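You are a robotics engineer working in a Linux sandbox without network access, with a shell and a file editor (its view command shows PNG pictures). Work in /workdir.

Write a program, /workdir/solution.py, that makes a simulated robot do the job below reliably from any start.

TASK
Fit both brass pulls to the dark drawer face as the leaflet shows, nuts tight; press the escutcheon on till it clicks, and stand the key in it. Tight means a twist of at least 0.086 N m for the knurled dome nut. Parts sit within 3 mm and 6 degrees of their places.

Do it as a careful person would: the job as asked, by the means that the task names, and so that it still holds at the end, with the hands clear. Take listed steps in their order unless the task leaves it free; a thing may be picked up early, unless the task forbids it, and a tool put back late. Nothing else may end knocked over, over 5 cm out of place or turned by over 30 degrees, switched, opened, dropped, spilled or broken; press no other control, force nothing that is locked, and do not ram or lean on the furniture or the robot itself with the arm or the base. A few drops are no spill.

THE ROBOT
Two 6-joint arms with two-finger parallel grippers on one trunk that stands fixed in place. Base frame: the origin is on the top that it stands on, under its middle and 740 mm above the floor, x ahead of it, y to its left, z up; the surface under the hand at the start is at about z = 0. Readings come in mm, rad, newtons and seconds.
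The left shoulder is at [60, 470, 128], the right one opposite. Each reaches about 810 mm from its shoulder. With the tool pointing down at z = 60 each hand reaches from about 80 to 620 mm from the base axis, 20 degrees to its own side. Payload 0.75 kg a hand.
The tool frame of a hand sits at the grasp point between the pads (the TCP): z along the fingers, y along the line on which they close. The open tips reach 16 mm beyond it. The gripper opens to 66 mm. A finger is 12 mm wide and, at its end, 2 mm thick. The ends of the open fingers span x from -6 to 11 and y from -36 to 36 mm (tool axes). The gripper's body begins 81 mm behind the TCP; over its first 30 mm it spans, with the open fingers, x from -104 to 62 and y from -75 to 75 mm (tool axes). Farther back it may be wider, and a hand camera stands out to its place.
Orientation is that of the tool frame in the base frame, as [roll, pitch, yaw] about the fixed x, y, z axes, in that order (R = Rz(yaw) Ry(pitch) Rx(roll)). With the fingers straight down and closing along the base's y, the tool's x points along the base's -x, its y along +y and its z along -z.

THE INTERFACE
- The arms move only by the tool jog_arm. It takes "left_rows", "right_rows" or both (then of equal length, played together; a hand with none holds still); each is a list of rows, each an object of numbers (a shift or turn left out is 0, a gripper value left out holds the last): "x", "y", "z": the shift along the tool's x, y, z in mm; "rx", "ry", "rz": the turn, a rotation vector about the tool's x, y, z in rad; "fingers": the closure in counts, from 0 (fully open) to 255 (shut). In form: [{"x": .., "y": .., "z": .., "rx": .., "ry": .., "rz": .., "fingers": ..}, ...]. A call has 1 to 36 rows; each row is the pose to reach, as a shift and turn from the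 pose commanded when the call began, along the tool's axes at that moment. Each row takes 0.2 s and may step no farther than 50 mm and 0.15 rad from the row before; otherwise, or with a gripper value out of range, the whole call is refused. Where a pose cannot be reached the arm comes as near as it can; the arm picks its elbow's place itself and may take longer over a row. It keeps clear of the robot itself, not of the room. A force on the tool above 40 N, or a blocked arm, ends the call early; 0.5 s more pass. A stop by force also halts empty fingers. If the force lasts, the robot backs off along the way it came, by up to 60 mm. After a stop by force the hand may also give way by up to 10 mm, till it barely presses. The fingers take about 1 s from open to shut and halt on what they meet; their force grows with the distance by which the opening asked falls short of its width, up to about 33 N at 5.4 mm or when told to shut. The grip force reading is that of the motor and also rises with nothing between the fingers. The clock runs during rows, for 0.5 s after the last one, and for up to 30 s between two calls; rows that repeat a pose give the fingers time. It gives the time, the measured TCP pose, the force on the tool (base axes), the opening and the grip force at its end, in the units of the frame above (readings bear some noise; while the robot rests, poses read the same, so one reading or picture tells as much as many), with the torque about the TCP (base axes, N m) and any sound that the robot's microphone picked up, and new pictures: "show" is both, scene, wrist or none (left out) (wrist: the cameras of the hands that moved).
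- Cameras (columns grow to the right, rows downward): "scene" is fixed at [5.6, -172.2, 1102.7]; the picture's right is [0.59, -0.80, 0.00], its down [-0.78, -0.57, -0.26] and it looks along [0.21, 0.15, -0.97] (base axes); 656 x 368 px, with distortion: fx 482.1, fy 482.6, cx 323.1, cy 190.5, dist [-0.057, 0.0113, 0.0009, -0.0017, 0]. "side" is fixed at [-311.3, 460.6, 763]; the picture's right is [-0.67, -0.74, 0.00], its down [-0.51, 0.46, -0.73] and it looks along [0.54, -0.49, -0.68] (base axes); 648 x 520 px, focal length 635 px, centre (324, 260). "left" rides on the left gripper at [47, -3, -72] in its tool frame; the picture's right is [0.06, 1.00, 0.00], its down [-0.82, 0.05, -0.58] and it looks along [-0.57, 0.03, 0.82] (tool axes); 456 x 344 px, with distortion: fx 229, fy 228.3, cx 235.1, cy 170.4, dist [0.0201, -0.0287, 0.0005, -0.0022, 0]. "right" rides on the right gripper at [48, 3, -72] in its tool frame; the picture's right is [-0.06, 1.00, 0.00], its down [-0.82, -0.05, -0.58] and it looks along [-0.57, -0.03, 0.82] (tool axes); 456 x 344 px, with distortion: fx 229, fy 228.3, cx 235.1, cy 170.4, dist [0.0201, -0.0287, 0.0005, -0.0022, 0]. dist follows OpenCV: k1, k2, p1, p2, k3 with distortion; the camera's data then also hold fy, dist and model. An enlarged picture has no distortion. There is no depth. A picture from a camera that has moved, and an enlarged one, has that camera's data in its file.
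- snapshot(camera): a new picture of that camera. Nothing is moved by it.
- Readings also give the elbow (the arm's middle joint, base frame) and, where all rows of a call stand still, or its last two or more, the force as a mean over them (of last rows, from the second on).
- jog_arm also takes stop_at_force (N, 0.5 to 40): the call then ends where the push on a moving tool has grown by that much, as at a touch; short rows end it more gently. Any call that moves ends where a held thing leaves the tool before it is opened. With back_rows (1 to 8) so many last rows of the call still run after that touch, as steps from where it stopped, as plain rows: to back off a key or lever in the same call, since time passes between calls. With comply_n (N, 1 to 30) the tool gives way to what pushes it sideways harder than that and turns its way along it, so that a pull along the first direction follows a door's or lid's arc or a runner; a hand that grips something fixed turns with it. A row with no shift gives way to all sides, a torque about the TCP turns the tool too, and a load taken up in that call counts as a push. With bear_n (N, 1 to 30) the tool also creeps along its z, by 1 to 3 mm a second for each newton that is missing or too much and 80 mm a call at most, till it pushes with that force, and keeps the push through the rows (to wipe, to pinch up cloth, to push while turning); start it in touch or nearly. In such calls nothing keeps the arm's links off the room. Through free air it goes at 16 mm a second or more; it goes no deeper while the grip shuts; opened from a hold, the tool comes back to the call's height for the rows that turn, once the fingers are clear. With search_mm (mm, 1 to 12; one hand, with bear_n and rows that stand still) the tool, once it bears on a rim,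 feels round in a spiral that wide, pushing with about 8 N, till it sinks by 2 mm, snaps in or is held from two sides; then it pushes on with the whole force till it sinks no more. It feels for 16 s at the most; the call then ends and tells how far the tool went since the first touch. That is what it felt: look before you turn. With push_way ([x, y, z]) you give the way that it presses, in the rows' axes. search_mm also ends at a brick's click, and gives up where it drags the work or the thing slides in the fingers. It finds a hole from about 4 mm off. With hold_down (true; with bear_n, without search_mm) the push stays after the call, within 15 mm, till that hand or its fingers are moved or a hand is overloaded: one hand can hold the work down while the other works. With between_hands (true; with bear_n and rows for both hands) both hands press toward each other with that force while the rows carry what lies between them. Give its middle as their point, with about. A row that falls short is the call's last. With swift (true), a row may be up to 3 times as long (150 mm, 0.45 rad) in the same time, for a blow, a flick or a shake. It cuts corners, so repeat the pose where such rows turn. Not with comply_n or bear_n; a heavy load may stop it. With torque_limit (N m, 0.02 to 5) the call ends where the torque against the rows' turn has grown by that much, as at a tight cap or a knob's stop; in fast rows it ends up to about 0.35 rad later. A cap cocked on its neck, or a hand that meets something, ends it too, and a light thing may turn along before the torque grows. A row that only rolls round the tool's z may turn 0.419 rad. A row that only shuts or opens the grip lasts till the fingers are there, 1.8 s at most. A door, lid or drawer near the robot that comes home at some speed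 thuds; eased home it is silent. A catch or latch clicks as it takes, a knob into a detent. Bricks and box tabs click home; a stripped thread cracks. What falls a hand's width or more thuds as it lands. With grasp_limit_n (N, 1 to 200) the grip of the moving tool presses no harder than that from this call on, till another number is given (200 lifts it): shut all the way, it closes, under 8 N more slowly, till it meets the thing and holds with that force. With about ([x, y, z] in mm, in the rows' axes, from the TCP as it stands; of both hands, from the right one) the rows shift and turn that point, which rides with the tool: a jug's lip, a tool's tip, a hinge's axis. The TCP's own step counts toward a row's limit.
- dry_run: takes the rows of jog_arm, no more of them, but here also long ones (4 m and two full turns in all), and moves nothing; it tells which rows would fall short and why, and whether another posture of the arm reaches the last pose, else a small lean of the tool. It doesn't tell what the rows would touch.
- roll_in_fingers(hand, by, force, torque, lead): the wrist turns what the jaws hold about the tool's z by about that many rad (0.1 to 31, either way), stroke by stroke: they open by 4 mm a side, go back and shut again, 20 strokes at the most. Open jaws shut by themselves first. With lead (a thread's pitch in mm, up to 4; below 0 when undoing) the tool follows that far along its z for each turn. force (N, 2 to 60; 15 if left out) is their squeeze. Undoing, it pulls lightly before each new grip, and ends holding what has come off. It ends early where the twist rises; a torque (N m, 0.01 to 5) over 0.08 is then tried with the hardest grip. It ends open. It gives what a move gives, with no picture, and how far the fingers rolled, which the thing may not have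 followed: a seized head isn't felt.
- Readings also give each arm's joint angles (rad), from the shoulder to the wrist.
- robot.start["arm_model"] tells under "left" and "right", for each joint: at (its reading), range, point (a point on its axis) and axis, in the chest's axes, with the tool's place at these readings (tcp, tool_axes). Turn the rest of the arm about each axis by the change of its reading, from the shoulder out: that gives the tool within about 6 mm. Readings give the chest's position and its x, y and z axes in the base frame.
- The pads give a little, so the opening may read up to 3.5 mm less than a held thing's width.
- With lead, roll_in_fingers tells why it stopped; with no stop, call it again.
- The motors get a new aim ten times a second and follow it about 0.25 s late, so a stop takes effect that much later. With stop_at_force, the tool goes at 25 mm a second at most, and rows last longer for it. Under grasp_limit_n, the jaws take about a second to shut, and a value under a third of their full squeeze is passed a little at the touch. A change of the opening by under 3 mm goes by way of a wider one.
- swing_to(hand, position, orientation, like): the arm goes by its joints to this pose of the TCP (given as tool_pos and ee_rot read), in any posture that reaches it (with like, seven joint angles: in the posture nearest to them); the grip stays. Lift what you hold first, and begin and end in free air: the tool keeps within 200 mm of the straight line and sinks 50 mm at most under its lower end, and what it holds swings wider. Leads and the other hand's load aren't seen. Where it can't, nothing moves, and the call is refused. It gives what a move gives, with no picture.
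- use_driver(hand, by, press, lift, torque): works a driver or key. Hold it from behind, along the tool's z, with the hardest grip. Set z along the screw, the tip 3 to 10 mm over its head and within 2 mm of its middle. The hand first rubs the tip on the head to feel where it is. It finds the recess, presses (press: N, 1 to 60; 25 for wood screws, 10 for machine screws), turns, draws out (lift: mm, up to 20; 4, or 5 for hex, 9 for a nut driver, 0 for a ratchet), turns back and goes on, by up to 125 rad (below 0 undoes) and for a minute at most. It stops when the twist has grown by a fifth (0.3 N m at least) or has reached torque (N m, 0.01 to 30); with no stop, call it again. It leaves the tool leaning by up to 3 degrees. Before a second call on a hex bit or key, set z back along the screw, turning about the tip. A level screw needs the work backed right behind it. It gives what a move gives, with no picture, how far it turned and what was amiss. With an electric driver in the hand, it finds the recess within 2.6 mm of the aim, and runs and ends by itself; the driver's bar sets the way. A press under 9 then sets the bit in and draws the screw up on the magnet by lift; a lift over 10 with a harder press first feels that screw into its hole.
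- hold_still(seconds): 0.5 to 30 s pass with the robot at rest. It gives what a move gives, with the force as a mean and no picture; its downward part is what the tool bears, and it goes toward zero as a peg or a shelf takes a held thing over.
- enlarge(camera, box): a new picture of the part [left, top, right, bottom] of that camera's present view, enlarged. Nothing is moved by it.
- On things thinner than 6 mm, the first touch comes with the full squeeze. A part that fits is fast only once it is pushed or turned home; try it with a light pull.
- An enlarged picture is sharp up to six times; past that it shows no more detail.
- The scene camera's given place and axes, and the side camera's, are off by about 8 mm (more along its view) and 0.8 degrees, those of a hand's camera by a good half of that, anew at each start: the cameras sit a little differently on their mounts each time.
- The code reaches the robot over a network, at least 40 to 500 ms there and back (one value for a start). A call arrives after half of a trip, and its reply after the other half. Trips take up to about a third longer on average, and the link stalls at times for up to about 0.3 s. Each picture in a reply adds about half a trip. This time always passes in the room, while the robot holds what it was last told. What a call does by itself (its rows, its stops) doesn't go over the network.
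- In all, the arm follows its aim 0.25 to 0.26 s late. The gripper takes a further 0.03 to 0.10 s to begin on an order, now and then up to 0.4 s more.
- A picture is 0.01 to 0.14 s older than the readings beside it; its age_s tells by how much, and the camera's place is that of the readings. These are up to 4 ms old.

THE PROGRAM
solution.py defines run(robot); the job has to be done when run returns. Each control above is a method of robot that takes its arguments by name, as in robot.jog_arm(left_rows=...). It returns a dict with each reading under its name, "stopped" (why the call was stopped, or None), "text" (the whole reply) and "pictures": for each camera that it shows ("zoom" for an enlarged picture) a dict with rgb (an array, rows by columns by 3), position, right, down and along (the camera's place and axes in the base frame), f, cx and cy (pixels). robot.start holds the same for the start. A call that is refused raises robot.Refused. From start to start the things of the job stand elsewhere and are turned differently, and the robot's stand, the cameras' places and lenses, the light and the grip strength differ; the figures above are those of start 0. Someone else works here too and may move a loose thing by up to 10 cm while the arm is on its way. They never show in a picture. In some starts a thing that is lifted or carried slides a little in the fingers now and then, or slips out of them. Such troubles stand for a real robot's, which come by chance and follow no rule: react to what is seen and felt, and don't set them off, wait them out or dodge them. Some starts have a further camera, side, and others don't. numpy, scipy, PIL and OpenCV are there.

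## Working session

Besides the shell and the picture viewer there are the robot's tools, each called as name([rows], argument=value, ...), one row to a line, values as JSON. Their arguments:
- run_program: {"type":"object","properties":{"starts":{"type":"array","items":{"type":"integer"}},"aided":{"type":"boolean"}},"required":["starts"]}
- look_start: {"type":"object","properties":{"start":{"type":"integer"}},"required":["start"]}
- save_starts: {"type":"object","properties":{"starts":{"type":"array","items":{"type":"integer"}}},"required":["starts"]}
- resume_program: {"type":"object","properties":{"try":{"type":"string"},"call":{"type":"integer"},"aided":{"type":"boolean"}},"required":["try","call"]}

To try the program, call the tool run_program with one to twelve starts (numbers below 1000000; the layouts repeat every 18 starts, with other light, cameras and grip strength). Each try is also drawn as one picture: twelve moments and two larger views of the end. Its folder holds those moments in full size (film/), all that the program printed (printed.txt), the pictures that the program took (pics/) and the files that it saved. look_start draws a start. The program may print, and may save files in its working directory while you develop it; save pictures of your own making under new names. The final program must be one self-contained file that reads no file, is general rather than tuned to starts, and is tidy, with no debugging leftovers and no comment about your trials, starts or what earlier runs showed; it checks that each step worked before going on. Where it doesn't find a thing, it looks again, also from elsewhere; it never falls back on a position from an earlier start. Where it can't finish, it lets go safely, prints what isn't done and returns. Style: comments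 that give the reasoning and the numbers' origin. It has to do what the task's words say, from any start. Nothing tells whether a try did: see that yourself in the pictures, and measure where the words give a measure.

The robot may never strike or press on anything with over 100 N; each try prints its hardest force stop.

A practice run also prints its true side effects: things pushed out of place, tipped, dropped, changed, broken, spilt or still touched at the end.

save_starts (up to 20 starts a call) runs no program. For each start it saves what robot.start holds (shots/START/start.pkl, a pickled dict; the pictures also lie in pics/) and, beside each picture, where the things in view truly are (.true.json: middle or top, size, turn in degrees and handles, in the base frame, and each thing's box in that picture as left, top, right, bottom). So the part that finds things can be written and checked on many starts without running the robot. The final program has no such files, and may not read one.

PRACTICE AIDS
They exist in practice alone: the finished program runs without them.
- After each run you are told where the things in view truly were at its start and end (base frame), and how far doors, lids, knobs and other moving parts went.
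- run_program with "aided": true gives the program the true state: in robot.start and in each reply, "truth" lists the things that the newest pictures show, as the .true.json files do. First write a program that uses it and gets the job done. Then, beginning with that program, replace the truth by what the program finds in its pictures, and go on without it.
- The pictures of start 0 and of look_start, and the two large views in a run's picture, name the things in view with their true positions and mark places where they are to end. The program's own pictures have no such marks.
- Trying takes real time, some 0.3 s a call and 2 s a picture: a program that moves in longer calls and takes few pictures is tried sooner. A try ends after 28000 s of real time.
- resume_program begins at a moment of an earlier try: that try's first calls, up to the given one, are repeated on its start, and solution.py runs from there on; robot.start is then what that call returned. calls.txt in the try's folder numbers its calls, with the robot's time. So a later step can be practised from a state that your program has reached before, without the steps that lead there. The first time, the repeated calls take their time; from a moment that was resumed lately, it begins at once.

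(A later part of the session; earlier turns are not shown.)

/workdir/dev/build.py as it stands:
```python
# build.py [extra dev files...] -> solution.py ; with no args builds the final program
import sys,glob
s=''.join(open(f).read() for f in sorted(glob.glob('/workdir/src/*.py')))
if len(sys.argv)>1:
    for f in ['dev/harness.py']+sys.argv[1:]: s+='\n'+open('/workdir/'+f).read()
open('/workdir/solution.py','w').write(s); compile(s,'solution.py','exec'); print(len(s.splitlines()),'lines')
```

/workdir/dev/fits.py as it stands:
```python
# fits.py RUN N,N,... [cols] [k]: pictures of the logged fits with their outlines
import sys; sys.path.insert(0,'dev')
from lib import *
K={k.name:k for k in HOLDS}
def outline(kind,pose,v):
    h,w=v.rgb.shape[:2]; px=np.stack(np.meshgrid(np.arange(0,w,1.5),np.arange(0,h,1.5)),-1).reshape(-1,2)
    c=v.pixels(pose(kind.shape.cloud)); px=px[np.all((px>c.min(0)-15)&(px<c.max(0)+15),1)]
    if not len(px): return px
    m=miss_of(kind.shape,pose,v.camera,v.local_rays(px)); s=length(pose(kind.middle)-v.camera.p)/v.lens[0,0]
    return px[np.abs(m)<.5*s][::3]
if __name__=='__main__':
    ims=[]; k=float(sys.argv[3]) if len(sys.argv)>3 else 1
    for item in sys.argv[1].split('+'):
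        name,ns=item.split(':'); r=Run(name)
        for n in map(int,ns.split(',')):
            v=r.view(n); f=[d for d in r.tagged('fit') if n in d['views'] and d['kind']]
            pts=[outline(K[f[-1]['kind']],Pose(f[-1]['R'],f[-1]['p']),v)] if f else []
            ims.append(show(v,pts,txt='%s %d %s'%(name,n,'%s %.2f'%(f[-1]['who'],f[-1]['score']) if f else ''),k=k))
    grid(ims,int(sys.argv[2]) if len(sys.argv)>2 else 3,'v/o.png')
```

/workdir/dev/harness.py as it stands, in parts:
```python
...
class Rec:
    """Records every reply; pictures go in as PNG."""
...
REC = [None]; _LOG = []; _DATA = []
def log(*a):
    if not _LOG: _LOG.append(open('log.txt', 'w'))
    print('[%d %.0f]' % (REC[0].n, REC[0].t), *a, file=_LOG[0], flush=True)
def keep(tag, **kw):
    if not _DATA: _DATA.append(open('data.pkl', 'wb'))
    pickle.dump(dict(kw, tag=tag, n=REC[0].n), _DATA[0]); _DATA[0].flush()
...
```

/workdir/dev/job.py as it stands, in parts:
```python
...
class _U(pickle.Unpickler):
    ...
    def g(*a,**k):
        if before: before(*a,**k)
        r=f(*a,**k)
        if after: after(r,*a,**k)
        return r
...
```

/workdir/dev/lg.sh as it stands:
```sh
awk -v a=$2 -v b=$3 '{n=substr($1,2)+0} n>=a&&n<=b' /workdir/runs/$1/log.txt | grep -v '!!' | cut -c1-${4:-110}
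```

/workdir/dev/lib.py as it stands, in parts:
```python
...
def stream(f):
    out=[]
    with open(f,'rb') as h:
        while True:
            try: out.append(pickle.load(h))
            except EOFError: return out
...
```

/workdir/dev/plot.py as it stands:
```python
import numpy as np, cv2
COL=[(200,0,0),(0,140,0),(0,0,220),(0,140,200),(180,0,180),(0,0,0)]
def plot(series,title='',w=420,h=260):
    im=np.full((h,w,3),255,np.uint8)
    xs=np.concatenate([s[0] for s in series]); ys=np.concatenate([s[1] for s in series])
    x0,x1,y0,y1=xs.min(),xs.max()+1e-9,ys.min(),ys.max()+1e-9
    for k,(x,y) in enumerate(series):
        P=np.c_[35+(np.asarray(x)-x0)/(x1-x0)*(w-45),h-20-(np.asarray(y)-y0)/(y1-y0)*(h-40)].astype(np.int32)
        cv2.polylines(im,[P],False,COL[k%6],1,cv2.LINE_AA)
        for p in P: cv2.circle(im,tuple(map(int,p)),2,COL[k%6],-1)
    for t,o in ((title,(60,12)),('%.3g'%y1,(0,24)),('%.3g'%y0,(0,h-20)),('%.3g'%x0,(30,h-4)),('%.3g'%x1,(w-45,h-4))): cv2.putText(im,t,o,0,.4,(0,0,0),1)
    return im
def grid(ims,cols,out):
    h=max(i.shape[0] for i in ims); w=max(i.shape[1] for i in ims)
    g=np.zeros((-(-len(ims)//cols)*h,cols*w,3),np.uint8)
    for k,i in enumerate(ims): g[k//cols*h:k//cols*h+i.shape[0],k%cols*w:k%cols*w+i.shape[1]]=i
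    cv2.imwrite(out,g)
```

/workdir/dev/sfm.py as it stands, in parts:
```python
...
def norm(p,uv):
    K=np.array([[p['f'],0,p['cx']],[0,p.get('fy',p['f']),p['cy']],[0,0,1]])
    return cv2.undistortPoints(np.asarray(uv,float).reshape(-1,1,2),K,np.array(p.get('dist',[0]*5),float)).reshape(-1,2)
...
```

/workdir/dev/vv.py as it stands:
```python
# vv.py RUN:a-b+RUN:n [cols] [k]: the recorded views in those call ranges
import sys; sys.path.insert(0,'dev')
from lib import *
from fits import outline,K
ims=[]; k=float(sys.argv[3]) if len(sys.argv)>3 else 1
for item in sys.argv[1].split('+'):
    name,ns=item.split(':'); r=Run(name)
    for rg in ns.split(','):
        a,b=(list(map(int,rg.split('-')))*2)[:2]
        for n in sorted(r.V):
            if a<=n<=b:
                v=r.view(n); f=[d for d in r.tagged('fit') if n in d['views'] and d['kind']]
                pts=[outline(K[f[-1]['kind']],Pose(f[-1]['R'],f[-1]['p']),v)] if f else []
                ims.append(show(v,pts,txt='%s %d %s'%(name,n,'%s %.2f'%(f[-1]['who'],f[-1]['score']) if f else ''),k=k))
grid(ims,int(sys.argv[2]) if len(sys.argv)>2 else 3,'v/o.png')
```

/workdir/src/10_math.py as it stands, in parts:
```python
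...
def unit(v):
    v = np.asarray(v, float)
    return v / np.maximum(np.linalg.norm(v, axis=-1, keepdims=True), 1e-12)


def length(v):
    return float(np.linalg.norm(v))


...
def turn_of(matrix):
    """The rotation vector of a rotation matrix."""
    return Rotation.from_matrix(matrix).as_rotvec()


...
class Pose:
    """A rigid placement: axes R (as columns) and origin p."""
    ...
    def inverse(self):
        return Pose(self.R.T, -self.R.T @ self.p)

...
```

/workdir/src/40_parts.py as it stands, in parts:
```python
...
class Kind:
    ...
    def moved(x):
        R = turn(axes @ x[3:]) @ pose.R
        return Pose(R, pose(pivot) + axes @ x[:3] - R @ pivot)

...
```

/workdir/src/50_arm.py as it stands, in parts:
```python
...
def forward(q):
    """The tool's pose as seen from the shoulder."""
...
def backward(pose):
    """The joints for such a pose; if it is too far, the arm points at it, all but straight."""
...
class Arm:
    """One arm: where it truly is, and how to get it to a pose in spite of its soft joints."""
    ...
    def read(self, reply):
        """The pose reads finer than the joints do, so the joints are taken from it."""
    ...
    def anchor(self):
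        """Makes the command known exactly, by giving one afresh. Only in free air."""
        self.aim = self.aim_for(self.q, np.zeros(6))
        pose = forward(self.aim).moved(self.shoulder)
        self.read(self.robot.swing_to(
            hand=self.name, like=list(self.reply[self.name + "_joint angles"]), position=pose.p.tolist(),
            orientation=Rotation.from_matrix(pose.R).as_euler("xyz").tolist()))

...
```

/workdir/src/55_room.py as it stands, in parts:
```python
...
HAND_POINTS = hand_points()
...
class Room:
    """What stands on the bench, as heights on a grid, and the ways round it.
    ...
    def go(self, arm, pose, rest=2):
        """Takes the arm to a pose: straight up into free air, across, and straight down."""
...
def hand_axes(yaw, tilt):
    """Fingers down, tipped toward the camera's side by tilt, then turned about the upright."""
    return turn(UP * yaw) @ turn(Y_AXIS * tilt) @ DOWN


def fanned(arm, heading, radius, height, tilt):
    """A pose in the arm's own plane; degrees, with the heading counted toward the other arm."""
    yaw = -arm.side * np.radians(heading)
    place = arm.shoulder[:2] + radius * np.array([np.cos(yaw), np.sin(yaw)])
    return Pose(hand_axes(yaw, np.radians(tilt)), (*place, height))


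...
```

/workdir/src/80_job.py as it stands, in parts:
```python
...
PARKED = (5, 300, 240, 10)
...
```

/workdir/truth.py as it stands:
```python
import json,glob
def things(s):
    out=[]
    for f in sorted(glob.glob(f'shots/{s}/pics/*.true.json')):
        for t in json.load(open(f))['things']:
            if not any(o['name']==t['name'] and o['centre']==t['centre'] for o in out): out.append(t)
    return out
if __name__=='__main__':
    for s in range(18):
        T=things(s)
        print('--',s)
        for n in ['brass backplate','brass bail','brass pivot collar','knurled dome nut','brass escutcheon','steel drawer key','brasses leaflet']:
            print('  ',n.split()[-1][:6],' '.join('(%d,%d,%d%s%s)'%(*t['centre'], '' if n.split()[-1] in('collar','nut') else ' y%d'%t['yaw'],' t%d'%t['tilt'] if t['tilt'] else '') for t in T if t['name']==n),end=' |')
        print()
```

View /workdir/v/o.png

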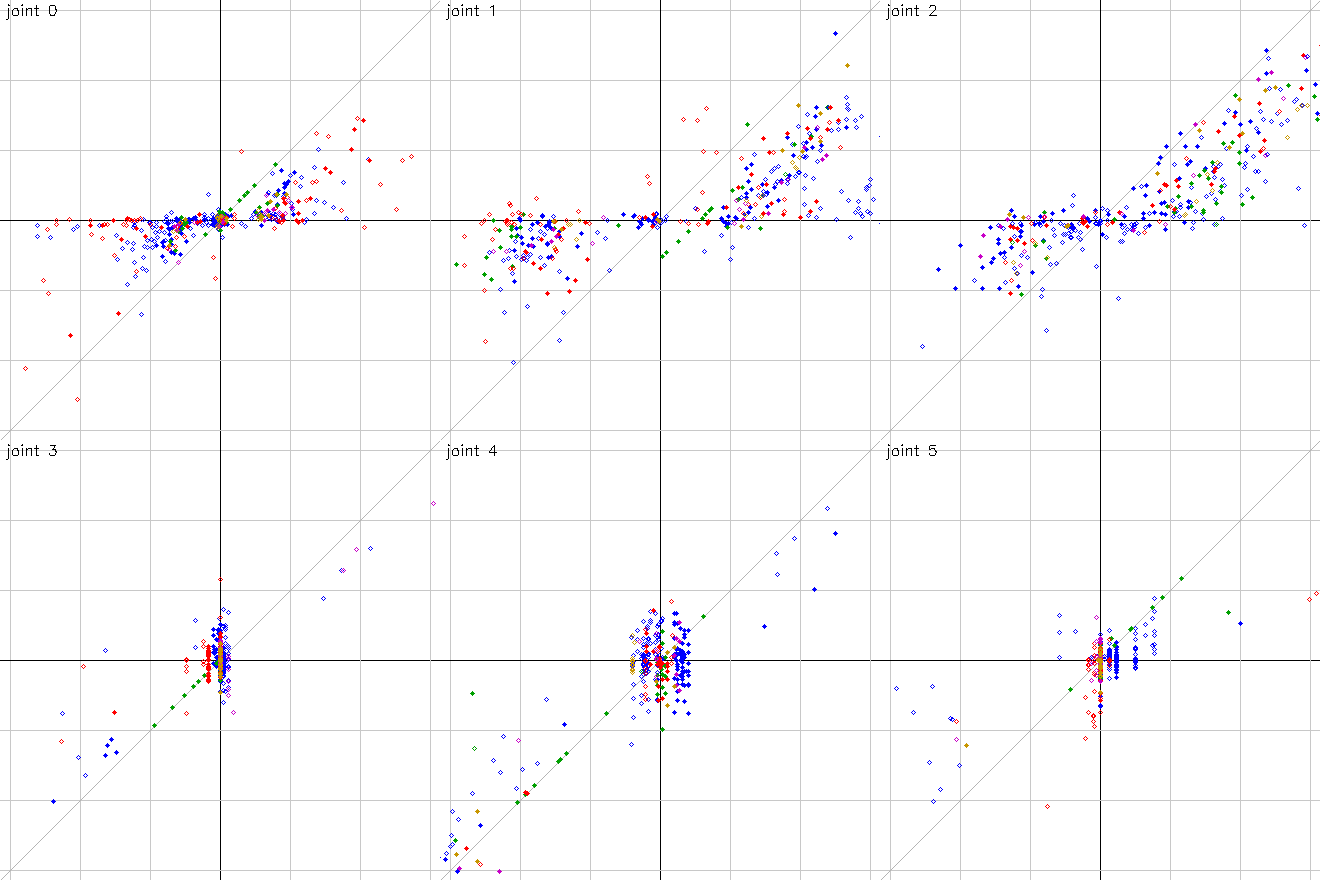

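```bash
cd /workdir && cat > dev/u4.py <<'E'
import sys; sys.path.insert(0,'dev')
from lib import *
np.set_printoptions(precision=1,suppress=True,linewidth=200)
R=stream('runs/%s/rec.pkl'%sys.argv[1])
D=[d for d in stream('runs/%s/data.pkl'%sys.argv[1]) if d['tag']=='follow']
for a,b in [map(int,x.split('-')) for x in sys.argv[2:]]:
    S=[d for d in D if a<=d['n']<=b]; ref=S[-1]['path'][-1]; print('q',ref.round(2).tolist())
    for d in S:
        J=np.array(R[d['n']][2][d['arm']+'_joint angles'])
        print(d['n'],' | '.join('c%6.1f q%6.1f'%((d['aim'][j]-ref[j])*1e3,(d['q'][j]-ref[j])*1e3) for j in range(1,6)),(J[[1,3,4,5,6]]*1e3).round().astype(int),d['T'])
print(R[D[-1]['n']][2]['text'])
E
python dev/u4.py 019_start10 655-665 671-681 695-702
```

```text
q [-1.45, 0.62, 1.37, 0.04, 1.15, 0.15]
655 c -34.0 q -17.7 | c  -7.2 q -14.7 | c  -7.0 q  -4.3 | c  14.9 q  18.9 | c   0.2 q   4.3 [ 604 1349  -40 1171 -157] [0.13, -0.04, -0.09]
656 c -25.3 q  -9.8 | c   6.3 q   0.6 | c  -4.3 q  -2.8 | c -15.2 q -11.3 | c   4.3 q  -2.2 [ 611 1365  -40 1141 -150] [0.12, 0.06, -0.07]
657 c -51.2 q -14.1 | c   8.3 q  14.4 | c  -2.8 q  -1.5 | c  -9.2 q -13.9 | c  -2.2 q  -2.5 [ 607 1379  -42 1140 -150] [0.12, 0.06, -0.08]
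658 c -53.0 q -14.8 | c -10.0 q   4.6 | c  -1.5 q   0.1 | c -11.8 q -13.6 | c  -2.5 q  -7.8 [ 606 1368  -44 1141 -143] [-0.09, 0.04, -0.09]
659 c -53.7 q -17.5 | c   5.9 q  10.6 | c   0.1 q   5.1 | c -11.5 q -12.8 | c  12.3 q  -2.6 [ 604 1375  -47 1141 -150] [-0.14, 0.06, 0.12]
660 c -28.6 q -18.4 | c  -8.0 q  11.1 | c   5.1 q   9.3 | c -10.7 q -20.2 | c  -0.2 q  -0.1 [ 604 1374  -52 1134 -150] [0.09, 0.06, -0.03]
661 c -55.8 q -18.0 | c  10.4 q   9.8 | c  -7.1 q  -4.4 | c -18.1 q -15.2 | c   2.3 q  -0.5 [ 604 1374  -40 1138 -150] [-0.11, -0.06, -0.05]
662 c -42.3 q -17.3 | c   0.1 q   7.8 | c  -4.6 q  -4.9 | c -13.1 q  -9.8 | c   1.9 q   1.0 [ 604 1374  -38 1141 -150] [-0.08, -0.1, -0.05]
663 c -25.7 q  -9.9 | c -12.0 q   0.3 | c  -5.1 q  -4.3 | c  -7.7 q  -6.7 | c   3.4 q  -0.8 [ 611 1367  -38 1145 -152] [-0.09, 0.04, 0.07]
664 c -50.6 q  -9.9 | c   2.2 q   0.0 | c  -4.6 q   0.0 | c  -4.6 q   0.0 | c   1.6 q   0.0 [ 611 1367  -44 1152 -152] [-0.03, 0.05, -0.01]
665 c -14.0 q  -2.2 | c  -6.8 q   0.1 | c  -0.2 q  -0.9 | c   2.1 q  -0.7 | c   2.4 q   2.2 [ 618 1367  -44 1152 -152] [-0.11, -0.01, 0.05]
q [-1.02, 0.5, 1.41, 0.04, 1.23, -2.7]
671 c -37.7 q -25.3 | c -25.6 q -28.4 | c  -1.4 q   0.3 | c  34.1 q  40.1 | c   4.0 q   1.8 [ 476 1375  -40 1271 2695] [0.04, 0.06, -0.05]
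672 c -32.5 q -21.5 | c  -8.1 q  -9.1 | c   0.1 q   4.1 | c   6.2 q   7.6 | c   4.2 q   0.3 [ 480 1396  -45 1237 2695] [0.05, 0.11, -0.04]
673 c -31.6 q -19.7 | c  -6.8 q  -6.4 | c   3.9 q   8.3 | c  10.0 q   6.6 | c   2.7 q   1.1 [ 482 1400  -49 1237 2697] [0.03, 0.08, 0.0]
674 c -44.5 q -19.0 | c -13.8 q  -6.9 | c   8.1 q   8.7 | c   9.1 q  11.9 | c   3.5 q   0.8 [ 482 1400  -49 1241 2697] [-0.03, -0.1, -0.03]
675 c -29.4 q -19.3 | c -26.0 q  -7.5 | c   8.5 q   9.2 | c  14.4 q   9.1 | c   3.2 q   0.3 [ 482 1400  -49 1239 2697] [0.08, 0.0, -0.03]
676 c -29.7 q -17.5 | c -26.0 q -10.4 | c   9.0 q   8.3 | c  11.6 q   8.5 | c   2.7 q   0.8 [ 482 1396  -49 1239 2697] [0.03, -0.05, -0.05]
677 c -56.7 q -20.0 | c  -8.3 q  -8.7 | c   8.1 q  11.1 | c  11.0 q  10.2 | c   3.2 q  -0.9 [ 480 1398  -52 1241 2697] [-0.11, 0.0, 0.06]
678 c -30.0 q -20.5 | c -25.9 q  -7.7 | c  -3.6 q  -2.0 | c  12.7 q   9.3 | c   1.5 q   0.1 [ 480 1398  -40 1239 2697] [0.07, -0.01, 0.0]
679 c -29.1 q -20.4 | c -26.3 q  -7.9 | c  -2.0 q  -1.4 | c  11.8 q   5.8 | c   2.5 q  -0.7 [ 482 1396  -40 1237 2697] [0.04, -0.01, 0.05]
680 c -43.7 q -19.9 | c  -5.9 q   0.0 | c  -1.4 q   0.0 | c   8.2 q   0.0 | c   1.7 q   0.0 [ 482 1405  -42 1230 2697] [-0.06, 0.04, 0.01]
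681 c  -9.4 q -12.1 | c -10.6 q  -5.6 | c   0.0 q   2.7 | c   2.5 q   3.2 | c   2.4 q   0.2 [ 489 1401  -42 1232 2697] [-0.03, -0.06, 0.02]
q [-1.02, 0.48, 1.41, 0.04, 1.22, -2.7]
696 c -10.9 q  -2.7 | c  -2.9 q   5.9 | c  -1.1 q  -1.4 | c  -0.2 q  -7.2 | c   5.5 q   2.5 [ 482 1414  -44 1216 2691] [0.06, 0.06, 0.11]
697 c  -4.9 q   2.9 | c -24.5 q   2.2 | c  -1.9 q  -1.0 | c  14.9 q   2.9 | c   4.9 q   1.5 [ 487 1412  -44 1227 2691] [-0.07, -0.05, 0.04]
698 c -34.1 q   2.6 | c -25.1 q  -7.6 | c  -1.6 q   1.8 | c   7.0 q   5.1 | c   3.9 q  -0.9 [ 487 1400  -45 1230 2691] [0.0, 0.05, -0.02]
699 c -19.8 q   2.2 | c -11.4 q  -2.7 | c   1.3 q   1.5 | c   9.1 q  -2.6 | c   1.5 q  -0.6 [ 487 1405  -45 1223 2691] [0.08, 0.0, 0.02]
700 c -37.4 q   2.4 | c  -6.1 q  -3.5 | c   0.9 q   0.9 | c   1.5 q   1.6 | c   1.8 q  -0.5 [ 487 1405  -45 1225 2693] [-0.05, -0.08, -0.02]
701 c -37.7 q   1.2 | c  -6.1 q  -2.5 | c   0.4 q   0.0 | c   5.6 q   0.0 | c   1.9 q   0.0 [ 485 1405  -45 1225 2693] [0.05, -0.02, 0.0]
702 c -38.7 q  -1.0 | c  -4.1 q  -1.6 | c  -0.5 q   1.4 | c   4.0 q  -0.5 | c   2.4 q  -0.8 [ 483 1408  -45 1223 2693] [0.06, 0.01, -0.01]
time_s: 1732.8
left_tool_pos: [369.3, 436.8, 243.2]
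left_ee_rot: [3.1, -0.152, 3.018]
left_contact_force: [4.2, -2.1, 1.6]
left_mean force: [3.92, -1.19, 0.66]
left_torque: [-0.03, -0.1, 0.07]
left_finger_gap: 66.2
left_gripper_force: 0.0
left_joint angles: [0.133, -0.061, 0.0, 1.6, -0.042, 1.754, 0.0]
left_elbow: [98.9, 464.4, 429.0]
right_tool_pos: [370.6, -242.2, 100.0]
right_ee_rot: [-3.1, 0.012, 3.126]
right_contact_force: [4.8, 5.2, -0.1]
right_mean force: [6.0, 5.04, -0.62]
right_torque: [-0.09, 0.04, -0.08]
right_finger_gap: 66.1
right_gripper_force: 0.1
right_joint angles: [0.654, 0.175, 0.0, 1.784, -0.044, 1.199, 0.684]
right_elbow: [148.3, -403.5, 412.6]
right joints allow a turn about the tool's z of: [2.269, -3.665]
chest position: [0.0, -0.0, 127.9]
chest axes: [[1.0, 0.0, 0.0], [0.0, 1.0, 0.0], [0.0, 0.0, 1.0]]
stops so far: 3, the hardest at 48 N
```

```bash
cd /workdir && cat > dev/d1.py <<'E'
def run(robot):
    robot=REC[0]=Rec(robot)
    arms=[Arm(robot,'left'),Arm(robot,'right')]; room=Room(arms)
    for a in arms: a.anchor(); room.go(a,fanned(a,*PARKED))
    def dry(a,poses):
        back=forward(a.aim).inverse(); rows=[]
        for p in poses:
            st=back@p.moved(-a.shoulder); rows.append(dict(zip(("x","y","z","rx","ry","rz"),np.r_[st.p,turn_of(st.R)].tolist())))
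        r=robot.dry_run(**{a.name+'_rows':rows}); return r
    a=arms[1]
    for hd in (0,60):
      for z in (14,60):
        for roll in (0,.8,1.57,2.4,-1.57):
            for tilt in (0,.3,-.3):
                if hd and (tilt or z>20): continue
                yaw=np.radians(hd)
                poses=[Pose(hand_axes(yaw+roll,tilt),(*(a.shoulder[:2]+r*np.array([np.cos(yaw),np.sin(yaw)])),z)) for r in range(245,65,-5)]
                r=dry(a,poses); log('foot',hd,z,roll,tilt,r['text'][:600].replace('\n',' / ')); keep('dry',what='foot',args=(hd,z,roll,tilt),text=r['text'],poses=[(p.R,p.p) for p in poses],r={k:v for k,v in r.items() if k!='text'})
    for way in (0,-.8,.8):
        for roll in (0,.8,1.57,2.4,-.8,-1.57,-2.4):
            poses=[Pose(hand_axes(1.4+roll,0),(r*np.cos(way),r*np.sin(way),14)) for r in range(245,65,-5)]
            r=dry(a,poses); log('mast',way,roll,r['text'][:600].replace('\n',' / ')); keep('dry',what='mast',args=(way,roll),text=r['text'],poses=[(p.R,p.p) for p in poses],r={k:v for k,v in r.items() if k!='text'})
E
python dev/build.py dev/d1.py
```

```text
2167 lines
```

run_program(starts=[5])

```text
start 5: the program ran to its end; ended at 16 s after 60 calls; force stops 0; side effects: none; picture: runs/020_start5/film.png
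truly, at the start (base frame, mm): brass backplate middle [222.0, 371.0, 22.0], turned -99.0 degrees; brass bail middle [147.0, 175.0, 3.0], turned -165.0 degrees; brass backplate middle [326.0, 370.0, 19.0], turned -84.0 degrees; brass bail middle [330.0, 234.0, 17.0], turned -78.0 degrees; brass pivot collar middle [213.0, -253.0, 15.0], turned -92.0 degrees; brass pivot collar middle [195.0, -476.0, 6.0], turned -75.0 degrees; brass pivot collar middle [236.0, -357.0, 15.0], turned -12.0 degrees; brass pivot collar middle [341.0, -97.0, 6.0], turned 13.0 degrees; steel drawer key middle [313.0, -356.0, 41.0], turned -90.0 degrees; knurled dome nut middle [334.0, -53.0, 7.0], turned 119.0 degrees; knurled dome nut middle [192.0, -20.0, 7.0], turned -122.0 degrees; knurled dome nut middle [348.0, -190.0, 7.0], turned -30.0 degrees; knurled dome nut middle [147.0, -196.0, 7.0], turned 162.0 degrees; brass escutcheon middle [311.0, -252.0, 20.0], turned -80.0 degrees; brasses leaflet middle [496.0, -2.0, 133.0], turned -96.0 degrees
truly, at the end (base frame, mm): brass backplate middle [222.0, 371.0, 22.0], turned -99.0 degrees; brass bail middle [147.0, 175.0, 3.0], turned -165.0 degrees; brass backplate middle [326.0, 370.0, 19.0], turned -84.0 degrees; brass bail middle [330.0, 234.0, 17.0], turned -78.0 degrees; brass pivot collar middle [213.0, -253.0, 15.0], turned -92.0 degrees; brass pivot collar middle [195.0, -476.0, 6.0], turned -75.0 degrees; brass pivot collar middle [236.0, -357.0, 15.0], turned -12.0 degrees; brass pivot collar middle [341.0, -97.0, 6.0], turned 13.0 degrees; steel drawer key middle [313.0, -356.0, 41.0], turned -90.0 degrees; knurled dome nut middle [334.0, -53.0, 7.0], turned 119.0 degrees; knurled dome nut middle [192.0, -20.0, 7.0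], turned -122.0 degrees; knurled dome nut middle [348.0, -190.0, 7.0], turned -30.0 degrees; knurled dome nut middle [147.0, -196.0, 7.0], turned 162.0 degrees; brass escutcheon middle [311.0, -252.0, 20.0], turned -80.0 degrees; work gloves middle [548.0, 449.0, 13.0], turned -70.0 degrees; magnifying glass middle [580.0, -460.0, 9.0], turned -115.0 degrees
```

```bash
cd /workdir && head -3 runs/020_start5/log.txt | cut -c1-700; python - <<'E'
import sys; sys.path.insert(0,'dev')
from lib import *
D=[d for d in stream('runs/020_start5/data.pkl') if d['tag']=='dry']
print({k:str(v)[:100] for k,v in D[0]['r'].items()}); print(D[0]['text'])
E
```

```text
[5 10] foot 0 14 0 0 right hand would fall short: row 19, 20, 21, 22, 23, 24, 25, 26, 27, 28, 29, 30, 31, 32, 33, 34, 35, 36 (row 19: the arm would meet the robot's body; short by 6.0 mm and 0.0 rad; no clear posture reaches the last pose from here)
[6 10] foot 0 14 0 0.3 right hand would fall short: row 27, 28, 29, 30, 31, 32, 33, 34, 35, 36 (row 27: the arm would meet the robot's body; short by 6.0 mm and 0.0 rad; no clear posture reaches the last pose from here)
[7 10] foot 0 14 0 -0.3 right hand would fall short: row 13, 14, 15, 16, 17, 18, 19, 20, 21, 22, 23, 24, 25, 26, 27, 28, 29, 30, 31, 32, 33, 34, 35, 36 (row 13: the arm would meet the robot's body; short by 7.0 mm and 0.0 rad; no clear posture reaches the last pose from here)
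{'stopped': 'None', 'right hand would fall short': 'row 19, 20, 21, 22, 23, 24, 25, 26, 27, 28, 29, 30, 31, 32, 33, 34, 35, 36 (row 19: the arm would me', 'pictures': '{}'}
right hand would fall short: row 19, 20, 21, 22, 23, 24, 25, 26, 27, 28, 29, 30, 31, 32, 33, 34, 35, 36 (row 19: the arm would meet the robot's body; short by 6.0 mm and 0.0 rad; no clear posture reaches the last pose from here)
```

```bash
cd /workdir && python - <<'E'
import sys,re; sys.path.insert(0,'dev')
from lib import *
D=[d for d in stream('runs/020_start5/data.pkl') if d['tag']=='dry']
sh=np.array([60,-470,128.])
for d in D:
    m=re.search(r'\(row (\d+): ([^;]*); short by ([\d.]+) mm',d['text'])
    if not m: print(d['what'],d['args'],d['text'][:80]); continue
    k=int(m.group(1))-1; R,p=d['poses'][k]; c=sh if d['what']=='foot' else np.zeros(3)
    r=length((p-c)[:2])+float(m.group(3)); P=Pose(R,p+unit((p-c)*(1,1,0))*float(m.group(3)))
    H=P(HAND_POINTS); dist=np.linalg.norm((H-c)[:,:2],axis=1); i=dist.argmin()
    print(d['what'],d['args'],'r %.0f'%r,m.group(2)[-22:],'nearest hand pt r %.0f z %.0f'%(dist[i],H[i,2]),'q2 %.2f'%backward(P.moved(-sh))[2])
E
```

```text
foot (0, 14, 0, 0) r 161  meet the robot's body nearest hand pt r 99 z 95 q2 2.73
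foot (0, 14, 0, 0.3) r 121  meet the robot's body nearest hand pt r 80 z 90 q2 2.68
foot (0, 14, 0, -0.3) r 192  meet the robot's body nearest hand pt r 96 z 125 q2 2.83
foot (0, 14, 0.8, 0) r 172  meet the robot's body nearest hand pt r 75 z 95 q2 2.69
foot (0, 14, 0.8, 0.3) r 160  meet the robot's body nearest hand pt r 86 z 110 q2 2.60
foot (0, 14, 0.8, -0.3) r 188  meet the robot's body nearest hand pt r 68 z 125 q2 2.76
foot (0, 14, 1.57, 0) r 172  meet the robot's body nearest hand pt r 97 z 95 q2 2.69
foot (0, 14, 1.57, 0.3) r 184  meet the robot's body nearest hand pt r 109 z 102 q2 2.64
foot (0, 14, 1.57, -0.3) r 186  meet the robot's body nearest hand pt r 111 z 98 q2 2.63
foot (0, 14, 2.4, 0) r 171  meet the robot's body nearest hand pt r 46 z 95 q2 2.69
foot (0, 14, 2.4, 0.3) r 204  meet the robot's body nearest hand pt r 64 z 112 q2 2.73
foot (0, 14, 2.4, -0.3) r 158  meet the robot's body nearest hand pt r 52 z 122 q2 2.60
foot (0, 14, -1.57, 0) r 171  meet the robot's body nearest hand pt r 96 z 95 q2 2.69
foot (0, 14, -1.57, 0.3) r 187  meet the robot's body nearest hand pt r 112 z 102 q2 2.63
foot (0, 14, -1.57, -0.3) r 185  meet the robot's body nearest hand pt r 110 z 98 q2 2.63
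foot (0, 60, 0, 0) r 127  meet the robot's body nearest hand pt r 65 z 141 q2 2.72
foot (0, 60, 0, 0.3) r 125  meet the robot's body nearest hand pt r 84 z 136 q2 2.59
foot (0, 60, 0, -0.3) r 135  meet the robot's body nearest hand pt r 44 z 171 q2 2.86
foot (0, 60, 0.8, 0) r 157  meet the robot's body nearest hand pt r 61 z 141 q2 2.65
foot (0, 60, 0.8, 0.3) r 152  meet the robot's body nearest hand pt r 78 z 156 q2 2.55
foot (0, 60, 0.8, -0.3) r 166  meet the robot's body nearest hand pt r 47 z 171 q2 2.73
foot (0, 60, 1.57, 0) r 163  meet the robot's body nearest hand pt r 88 z 141 q2 2.63
foot (0, 60, 1.57, 0.3) r 163  meet the robot's body nearest hand pt r 89 z 148 q2 2.62
foot (0, 60, 1.57, -0.3) r 167  meet the robot's body nearest hand pt r 92 z 144 q2 2.61
foot (0, 60, 2.4, 0) r 160  meet the robot's body nearest hand pt r 36 z 141 q2 2.64
foot (0, 60, 2.4, 0.3) r 170  meet the robot's body nearest hand pt r 40 z 107 q2 2.73
foot (0, 60, 2.4, -0.3) r 152  meet the robot's body nearest hand pt r 46 z 168 q2 2.54
foot (0, 60, -1.57, 0) r 163  meet the robot's body nearest hand pt r 88 z 141 q2 2.63
foot (0, 60, -1.57, 0.3) r 167  meet the robot's body nearest hand pt r 93 z 148 q2 2.61
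foot (0, 60, -1.57, -0.3) r 164  meet the robot's body nearest hand pt r 89 z 144 q2 2.62
foot (60, 14, 0, 0) r 144  meet the robot's body nearest hand pt r 82 z 95 q2 2.78
foot (60, 14, 0.8, 0) r 162  meet the robot's body nearest hand pt r 65 z 95 q2 2.72
foot (60, 14, 1.57, 0) r 173  meet the robot's body nearest hand pt r 98 z 95 q2 2.69
foot (60, 14, 2.4, 0) r 309 (1 is at the shoulder) nearest hand pt r 182 z 95 q2 2.22
foot (60, 14, -1.57, 0) r 174  meet the robot's body nearest hand pt r 99 z 95 q2 2.69
mast (0, 0) r 113  meet the robot's body nearest hand pt r 38 z 95 q2 1.50
mast (0, 0.8) r 109  meet the robot's body nearest hand pt r 18 z 95 q2 1.51
mast (0, 1.57) r 123  meet the robot's body nearest hand pt r 18 z 95 q2 1.50
mast (0, 2.4) r 338 (1 is at the shoulder) nearest hand pt r 210 z 95 q2 1.04
mast (0, -0.8) r 87  meet the robot's body nearest hand pt r 10 z 95 q2 1.52
mast (0, -1.57) r 90  meet the robot's body nearest hand pt r 25 z 74 q2 1.52
mast (0, -2.4) r 110  meet the robot's body nearest hand pt r 18 z 95 q2 1.51
mast (-0.8, 0) r 110  meet the robot's body nearest hand pt r 18 z 95 q2 1.89
mast (-0.8, 0.8) r 126  meet the robot's body nearest hand pt r 22 z 95 q2 1.94
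mast (-0.8, 1.57) r 92  meet the robot's body nearest hand pt r 5 z 95 q2 1.84
mast (-0.8, 2.4) r 311 (1 is at the shoulder) nearest hand pt r 234 z 95 q2 2.28
mast (-0.8, -0.8) r 113  meet the robot's body nearest hand pt r 38 z 95 q2 1.90
mast (-0.8, -1.57) r 89  meet the robot's body nearest hand pt r 10 z 95 q2 1.83
mast (-0.8, -2.4) r 88  meet the robot's body nearest hand pt r 23 z 74 q2 1.82
mast (0.8, 0) r 320 (1 is at the shoulder) nearest hand pt r 228 z 95 q2 0.33
mast (0.8, 0.8) r 320 (1 is at the shoulder) nearest hand pt r 240 z 95 q2 0.33
mast (0.8, 1.57) r 323 (1 is at the shoulder) nearest hand pt r 207 z 95 q2 0.33
mast (0.8, 2.4) r 417 (1 is at the shoulder) nearest hand pt r 309 z 95 q2 0.33
mast (0.8, -0.8) r 319 the arm is stretched nearest hand pt r 251 z 95 q2 0.33
mast (0.8, -1.57) r 318 (1 is at the shoulder) nearest hand pt r 221 z 95 q2 0.33
mast (0.8, -2.4) r 316 (1 is at the shoulder) nearest hand pt r 233 z 95 q2 0.33
```

```bash
cd /workdir && python - <<'E'
import re,glob
for f in sorted(glob.glob('runs/01[789]*/log.txt')):
    L=open(f).read().splitlines(); out=[]
    for i,l in enumerate(L):
        if ' PICK ' in l:
            k=l.split('PICK ')[1].split()[0][:3]; z=re.search(r'PICK \w+ \w+ \[(.*?)\]',l).group(1).split()[2]
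            for m in L[i+1:i+8]:
                if '   sink' in m:
                    v=re.search(r'sink \S+ \[(.*?)\]',m).group(1).split(); g=[x for x in L[i+1:i+9] if 'shut ' in x]
                    out.append('%s z%s left %s g%s'%(k,z,v[2],g[0].split()[-1][:4] if g else '?')); break
    print(f[5:16],'; '.join(out))
E
grep -h -B3 "DONE\|sticks" runs/01[789]*/log.txt | grep sink | head -0; grep -h "settle" runs/019*/log.txt | awk '{print $6}' | sort -n | uniq -c | tr '\n' ' '
```

```text
017_start0/ esc z9.5 left 0.8 g36.2; key z10.5 left 0.1 g3.0
017_start12 esc z9.4 left 1. g36.4; esc z0.9 left 0.4 g36.3; key z10.9 left -3.6 g3.1
017_start4/ bac z19.8 left -1.2 g49.1; bac z19.2 left -1.6 g48.8; bac z-2.5 left 3.2 g48.8; bai z3.5 left -0.8 g6.8; bai z12.5 left 0. g6.9; bai z4. left -0.1 g7.2
018_start12 key z10.9 left -2.4 g25.2
019_start0/ bac z19.3 left -2.4 g48.9; bac z19.8 left -2.3 g49.1; bac z-1.3 left 2.3 g49.0
019_start1/ esc z19.2 left -1.8 g36.7; esc z0. left 0.2 g36.4; key z11. left -0.7 g25.0
019_start10 bac z18.7 left -1.4 g49.3; bac z18.6 left -2.1 g49.1; bac z0. left 2. g49.1; bai z2.4 left -1. g7.1; bai z2.7 left 0.4 g6.9; col z8.6 left -0.9 g15.7; col z-0.6 left -0.5 g16.9; col z-0.4 left -1.1 g16.7; col z0. left -0.9 g15.7; col z-0.2 left 0.6 g17.0; nut z-1.8 left 0.8 g13.0; nut z-0.9 left 0.2 g13.5; nut z-0.6 left -0.4 g12.7; nut z-0.2 left -0.4 g13.6; nut z-0.4 left -0.4 g13.7; nut z-0.6 left -0.1 g12.9; nut z6.4 left 9.3 g0.0
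019_start2/ esc z19.4 left -0.7 g36.3; key z10.2 left -0.6 g24.6
019_start5/ bac z16.2 left 4.6 g0.0; bac z18.7 left -2.2 g49.2; bac z18.4 left -1.7 g49.4; bac z0. left 2. g49.2; bai z11.6 left 2.5 g7.3; bai z2.7 left -0.1 g7.3; bai z2.9 left -0.5 g7.0; bai z4. left 0.9 g7.1; col z0. left 19. g0.0; col z-0.6 left 29.5 g0.1; col z0.1 left 14.7 g0.1; col z0.2 left 21. g0.0; col z-0. left 23.3 g0.0; col z-0. left 16.3 g0.1; col z-0.1 left 21.3 g0.0
019_start8/ esc z8.7 left 1.2 g36.5; key z9.5 left 0.1 g25.2
      1        1 settle      15 1      22 2       8 3      10 4       6 5       5 6       5 7      24 9 
```

```bash
cd /workdir && bash dev/lg.sh 019_start10 785 870 150 | grep -v "CHECK\|settle\|sink" | head -40; cat src/30_shapes.py | head -60; cat dev/t27.py
```

```text
[794 1508] TROUBLE the right arm stopped: stopped in row 11 (right hand): the force on the tool passed its limit at 47 N (the readings are from after 
[795 1510]  PUT nut right [217.4  -0.1   2.5] y-67 t1 tool t-0
[807 1539]  sighted left [221.   2.   9.] 15 -> (array([225.,   4.,  10.]), 15)
[810 1541]  identify ['col', 'nut'] [225.   4.  10.] -> 0.93 nut [223.8   3.   -0.6] y0 t1
[810 1541]  PICK nut right [223.8   3.   -0.6] y0 t1 tool t-0 q5 0.8
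[814 1558]    fit pick nut [224.4   3.4  -0.6] y0 t0 0.95
[819 1566]    shut 12.9
[820 1568]   held [-0.6 -0.  16.6] y-150 t180 gap 12.9 27.3
[820 1568]  MOUNT nut right [ 321.9 -136.1   50.5]
[823 1578]    fit in_hand nut [ 280.3 -136.4   81.5] y177 t0 0.82
[823 1578]   in hand moved [-0.3  0.3 -3.3] [-0.   0.2  0. ] gap 12.9
[835 1598] TROUBLE the right arm stopped: stopped in row 10 (right hand): the force on the tool passed its limit at 48 N (the readings are from after 


# ---------------------------------------------------------------- shapes
# Every shape tells, for rays from one origin (in its own axes), by how many mm they
# miss it; rays that hit it give a negative number. On its outline that is zero.

def mirrored(half):
    half = np.array(half, float)
    return np.r_[half, half[::-1] * (-1, 1)]


def ring(x, y, radius, count=24):
    angles = np.arange(count) * 2 * np.pi / count
    return np.c_[x + radius * np.cos(angles), y + radius * np.sin(angles)]


def rectangle(x0, x1, y0, y1):
    return np.array([(x0, y0), (x1, y0), (x1, y1), (x0, y1)], float)


class Figure:
    """Signed distance from a plane figure with holes, tabulated on a fine grid."""

    def __init__(self, corners, holes=(), cell=0.1, margin=6):
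        self.cell = cell
        self.low = corners.min(0) - margin
        self.last = np.ceil((corners.max(0) + margin - self.low) / cell)
        grid = np.zeros(self.last[::-1].astype(int) + 1, np.uint8)
        for loop, value in [(corners, 1)] + [(hole, 0) for hole in holes]:
            cv2.fillPoly(grid, [np.int32(np.rint((loop - self.low) / cell * 16))], value, shift=4)
        outside, inside = (cv2.distanceTransform(g, cv2.DIST_L2, cv2.DIST_MASK_PRECISE)
                           for g in (1 - grid, grid))
        self.table = cv2.GaussianBlur((outside - inside + grid) * np.float32(cell), (0, 0), 1)

    def __call__(self, x, y):
        u, v = (x - self.low[0]) / self.cell, (y - self.low[1]) / self.cell
        cu, cv = np.clip(u, 0, self.last[0] - 1.001), np.clip(v, 0, self.last[1] - 1.001)
        i, j = cv.astype(int), cu.astype(int)
        a, b, t = cv - i, cu - j, self.table
        return ((1 - a) * ((1 - b) * t[i, j] + b * t[i, j + 1])
                + a * ((1 - b) * t[i + 1, j] + b * t[i + 1, j + 1])
                + np.hypot(u - cu, v - cv) * self.cell)


def crossing(origin, rays, heights):
    """x and y of rays where they pass the given heights."""
    steep = np.where(np.abs(rays[:, 2]) < 1e-3, 1e-3, rays[:, 2])
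    reach = (np.asarray(heights) - origin[2]) / steep[:, None]
    return origin[0] + reach * rays[:, :1], origin[1] + reach * rays[:, 1:2]


class Sheet:
    """A flat part; its underside is at z = 0."""

    def __init__(self, corners, holes, thickness):
        self.figure = Figure(corners, holes)
        self.heights = np.linspace(0, thickness, 3)
        x, y = (g.ravel() for g in np.mgrid[-60:61:3.0, -60:61:3.0])
        flat = np.r_[corners, np.c_[x, y][self.figure(x, y) < 0]]
        self.cloud = np.concatenate([np.c_[flat, np.full(len(flat), z)] for z in (0, thickness)])
# offline planner test: real charts, truth poses, teleporting arms
from lib import *
import lib,time
from truth import things
def tele(s,*poses,**k):
    for p in poses: s.q=np.clip(s.solve(p),LOWEST,HIGHEST)
Arm.move=tele
def true_pose(kind,t,rng):
    yaw=np.radians(t['yaw']); tilt=np.radians(t['tilt']); c=np.array(t['centre'])
    if kind.round: R=turn(UP*rng.uniform(0,6.3))@turn(X_AXIS*tilt)
    else: R=turn(UP*yaw)@turn(Y_AXIS*tilt*(kind is not KEY)*rng.choice([-1,1]))
    return placed(R,kind.middle,c-(UP*2 if kind is PLATE else 0))
def bench_of(name):
    r=Run(name); b=Fitter(Fake(r.start)); b.arms=r.arms; b.face=r.face
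    V=[r.view(n) for n in r.V if n<=r.learned_at][:16]; b.room.chart(V,b.face); return r,b
if __name__=='__main__':
  for name in LOOKS[int(sys.argv[1]):int(sys.argv[2])]:
    r,b=bench_of(name); rng=np.random.default_rng(1); t0=time.time(); G=b.face@level(round((b.face.p[0]-15)/50)*50+15,round(b.face.p[1]/50)*50,36,-np.pi/2).inverse()
    b.things=[Thing.known(NAMES[t['name']],G@true_pose(NAMES[t['name']],t,rng)) for t in things(r.n) if t['name'] in NAMES]; b.refurnish()
    b.seats={kind:[b.face.moved(b.face.R@at) for at in places] for kind,places in SEATS.items()}; print('--',name,b.face.p[:2])
    def go(arm,pose,what):
        try: b.use(arm); b.room.go(arm,pose)
        except Trouble as e: print('[NOWAY %s %s]'%(what,pose.p.round()),end=' '); tele(arm,pose)
    for kind in SEATS:
        for _ in range(14):
            if not b.seats[kind]: break
            th=b.find(kind); ways=ways_to_take(b.room,b.arms,th,square_grips); plan=direct_plan(b.room,th,ways,b.seats[kind])
            if th.pose and not th.next:
                for a in sorted(b.arms,key=lambda a:length(a.shoulder-th.place)):
                    P=viewpoints(b.room,a,th.place,th.size)
                    if P: go(a,P[0],'view'); go(a,P[1],'view'); break
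                else: print('[NOVIEW]',end=' ')
            if plan:
                c,a,tool,seat=plan; go(a,tool,'pick'); b.things.remove(th); b.refurnish(); go(a,seating(a,kind,tool.inverse()@th.pose,seat),'seat'); b.seats[kind].remove(seat); print('%s:%s%.1f'%(kind.name[:2],a.name[0],c)+('(t%.0f)'%(180-tool.tilt*57.3) if kind is KEY else ''),end=' ')
            else:
                ways=ways or ways_to_take(b.room,b.arms,th,tipped_grips)
                try: a,i,place=resting_plan(b.room,b.arms,kind,[(c,a,t.inverse()@th.pose) for c,a,t in ways],b.seats[kind])
                except Trouble as e: print('[%s %s %s]'%(kind.name,th.place.round(),e),end=' '); b.things.remove(th); b.seats[kind].pop(); continue
                tool=ways[i][2]; go(a,tool,'pick'); b.things.remove(th); b.refurnish(); go(a,place,'put'); n=Thing.known(kind,fallen(kind,place@tool.inverse()@th.pose)); n.next=True; b.things.append(n); b.refurnish()
                print('<%s %s t%.0f(%.0f)>%d,%d t%.0f(%.0f)>'%(kind.name[:2],a.name[0],th.pose.tilt*57.3,180-tool.tilt*57.3,*n.place[:2],n.pose.tilt*57.3,180-place.tilt*57.3),end=' ')
    print('%.0fs'%(time.time()-t0),flush=True)
```

```bash
cd /workdir && tail -32 runs/019_start10/log.txt | cut -c1-140 | grep -v "CHECK\|^ \|!!"; grep "face" runs/019_start10/log.txt; python dev/vv.py 019_start10:845-875 3 1
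```

```text
[918 1743] TROUBLE there is no way to take the nut and set it down
[920 1744] TROUBLE there is no way to take the nut and set it down
[920 1744] Traceback (most recent call last):
RuntimeError: too many troubles

[920 1744] END cpu 175
[104 182] face [315.3   6.8  36. ] y-89 t0 cpu 37
```

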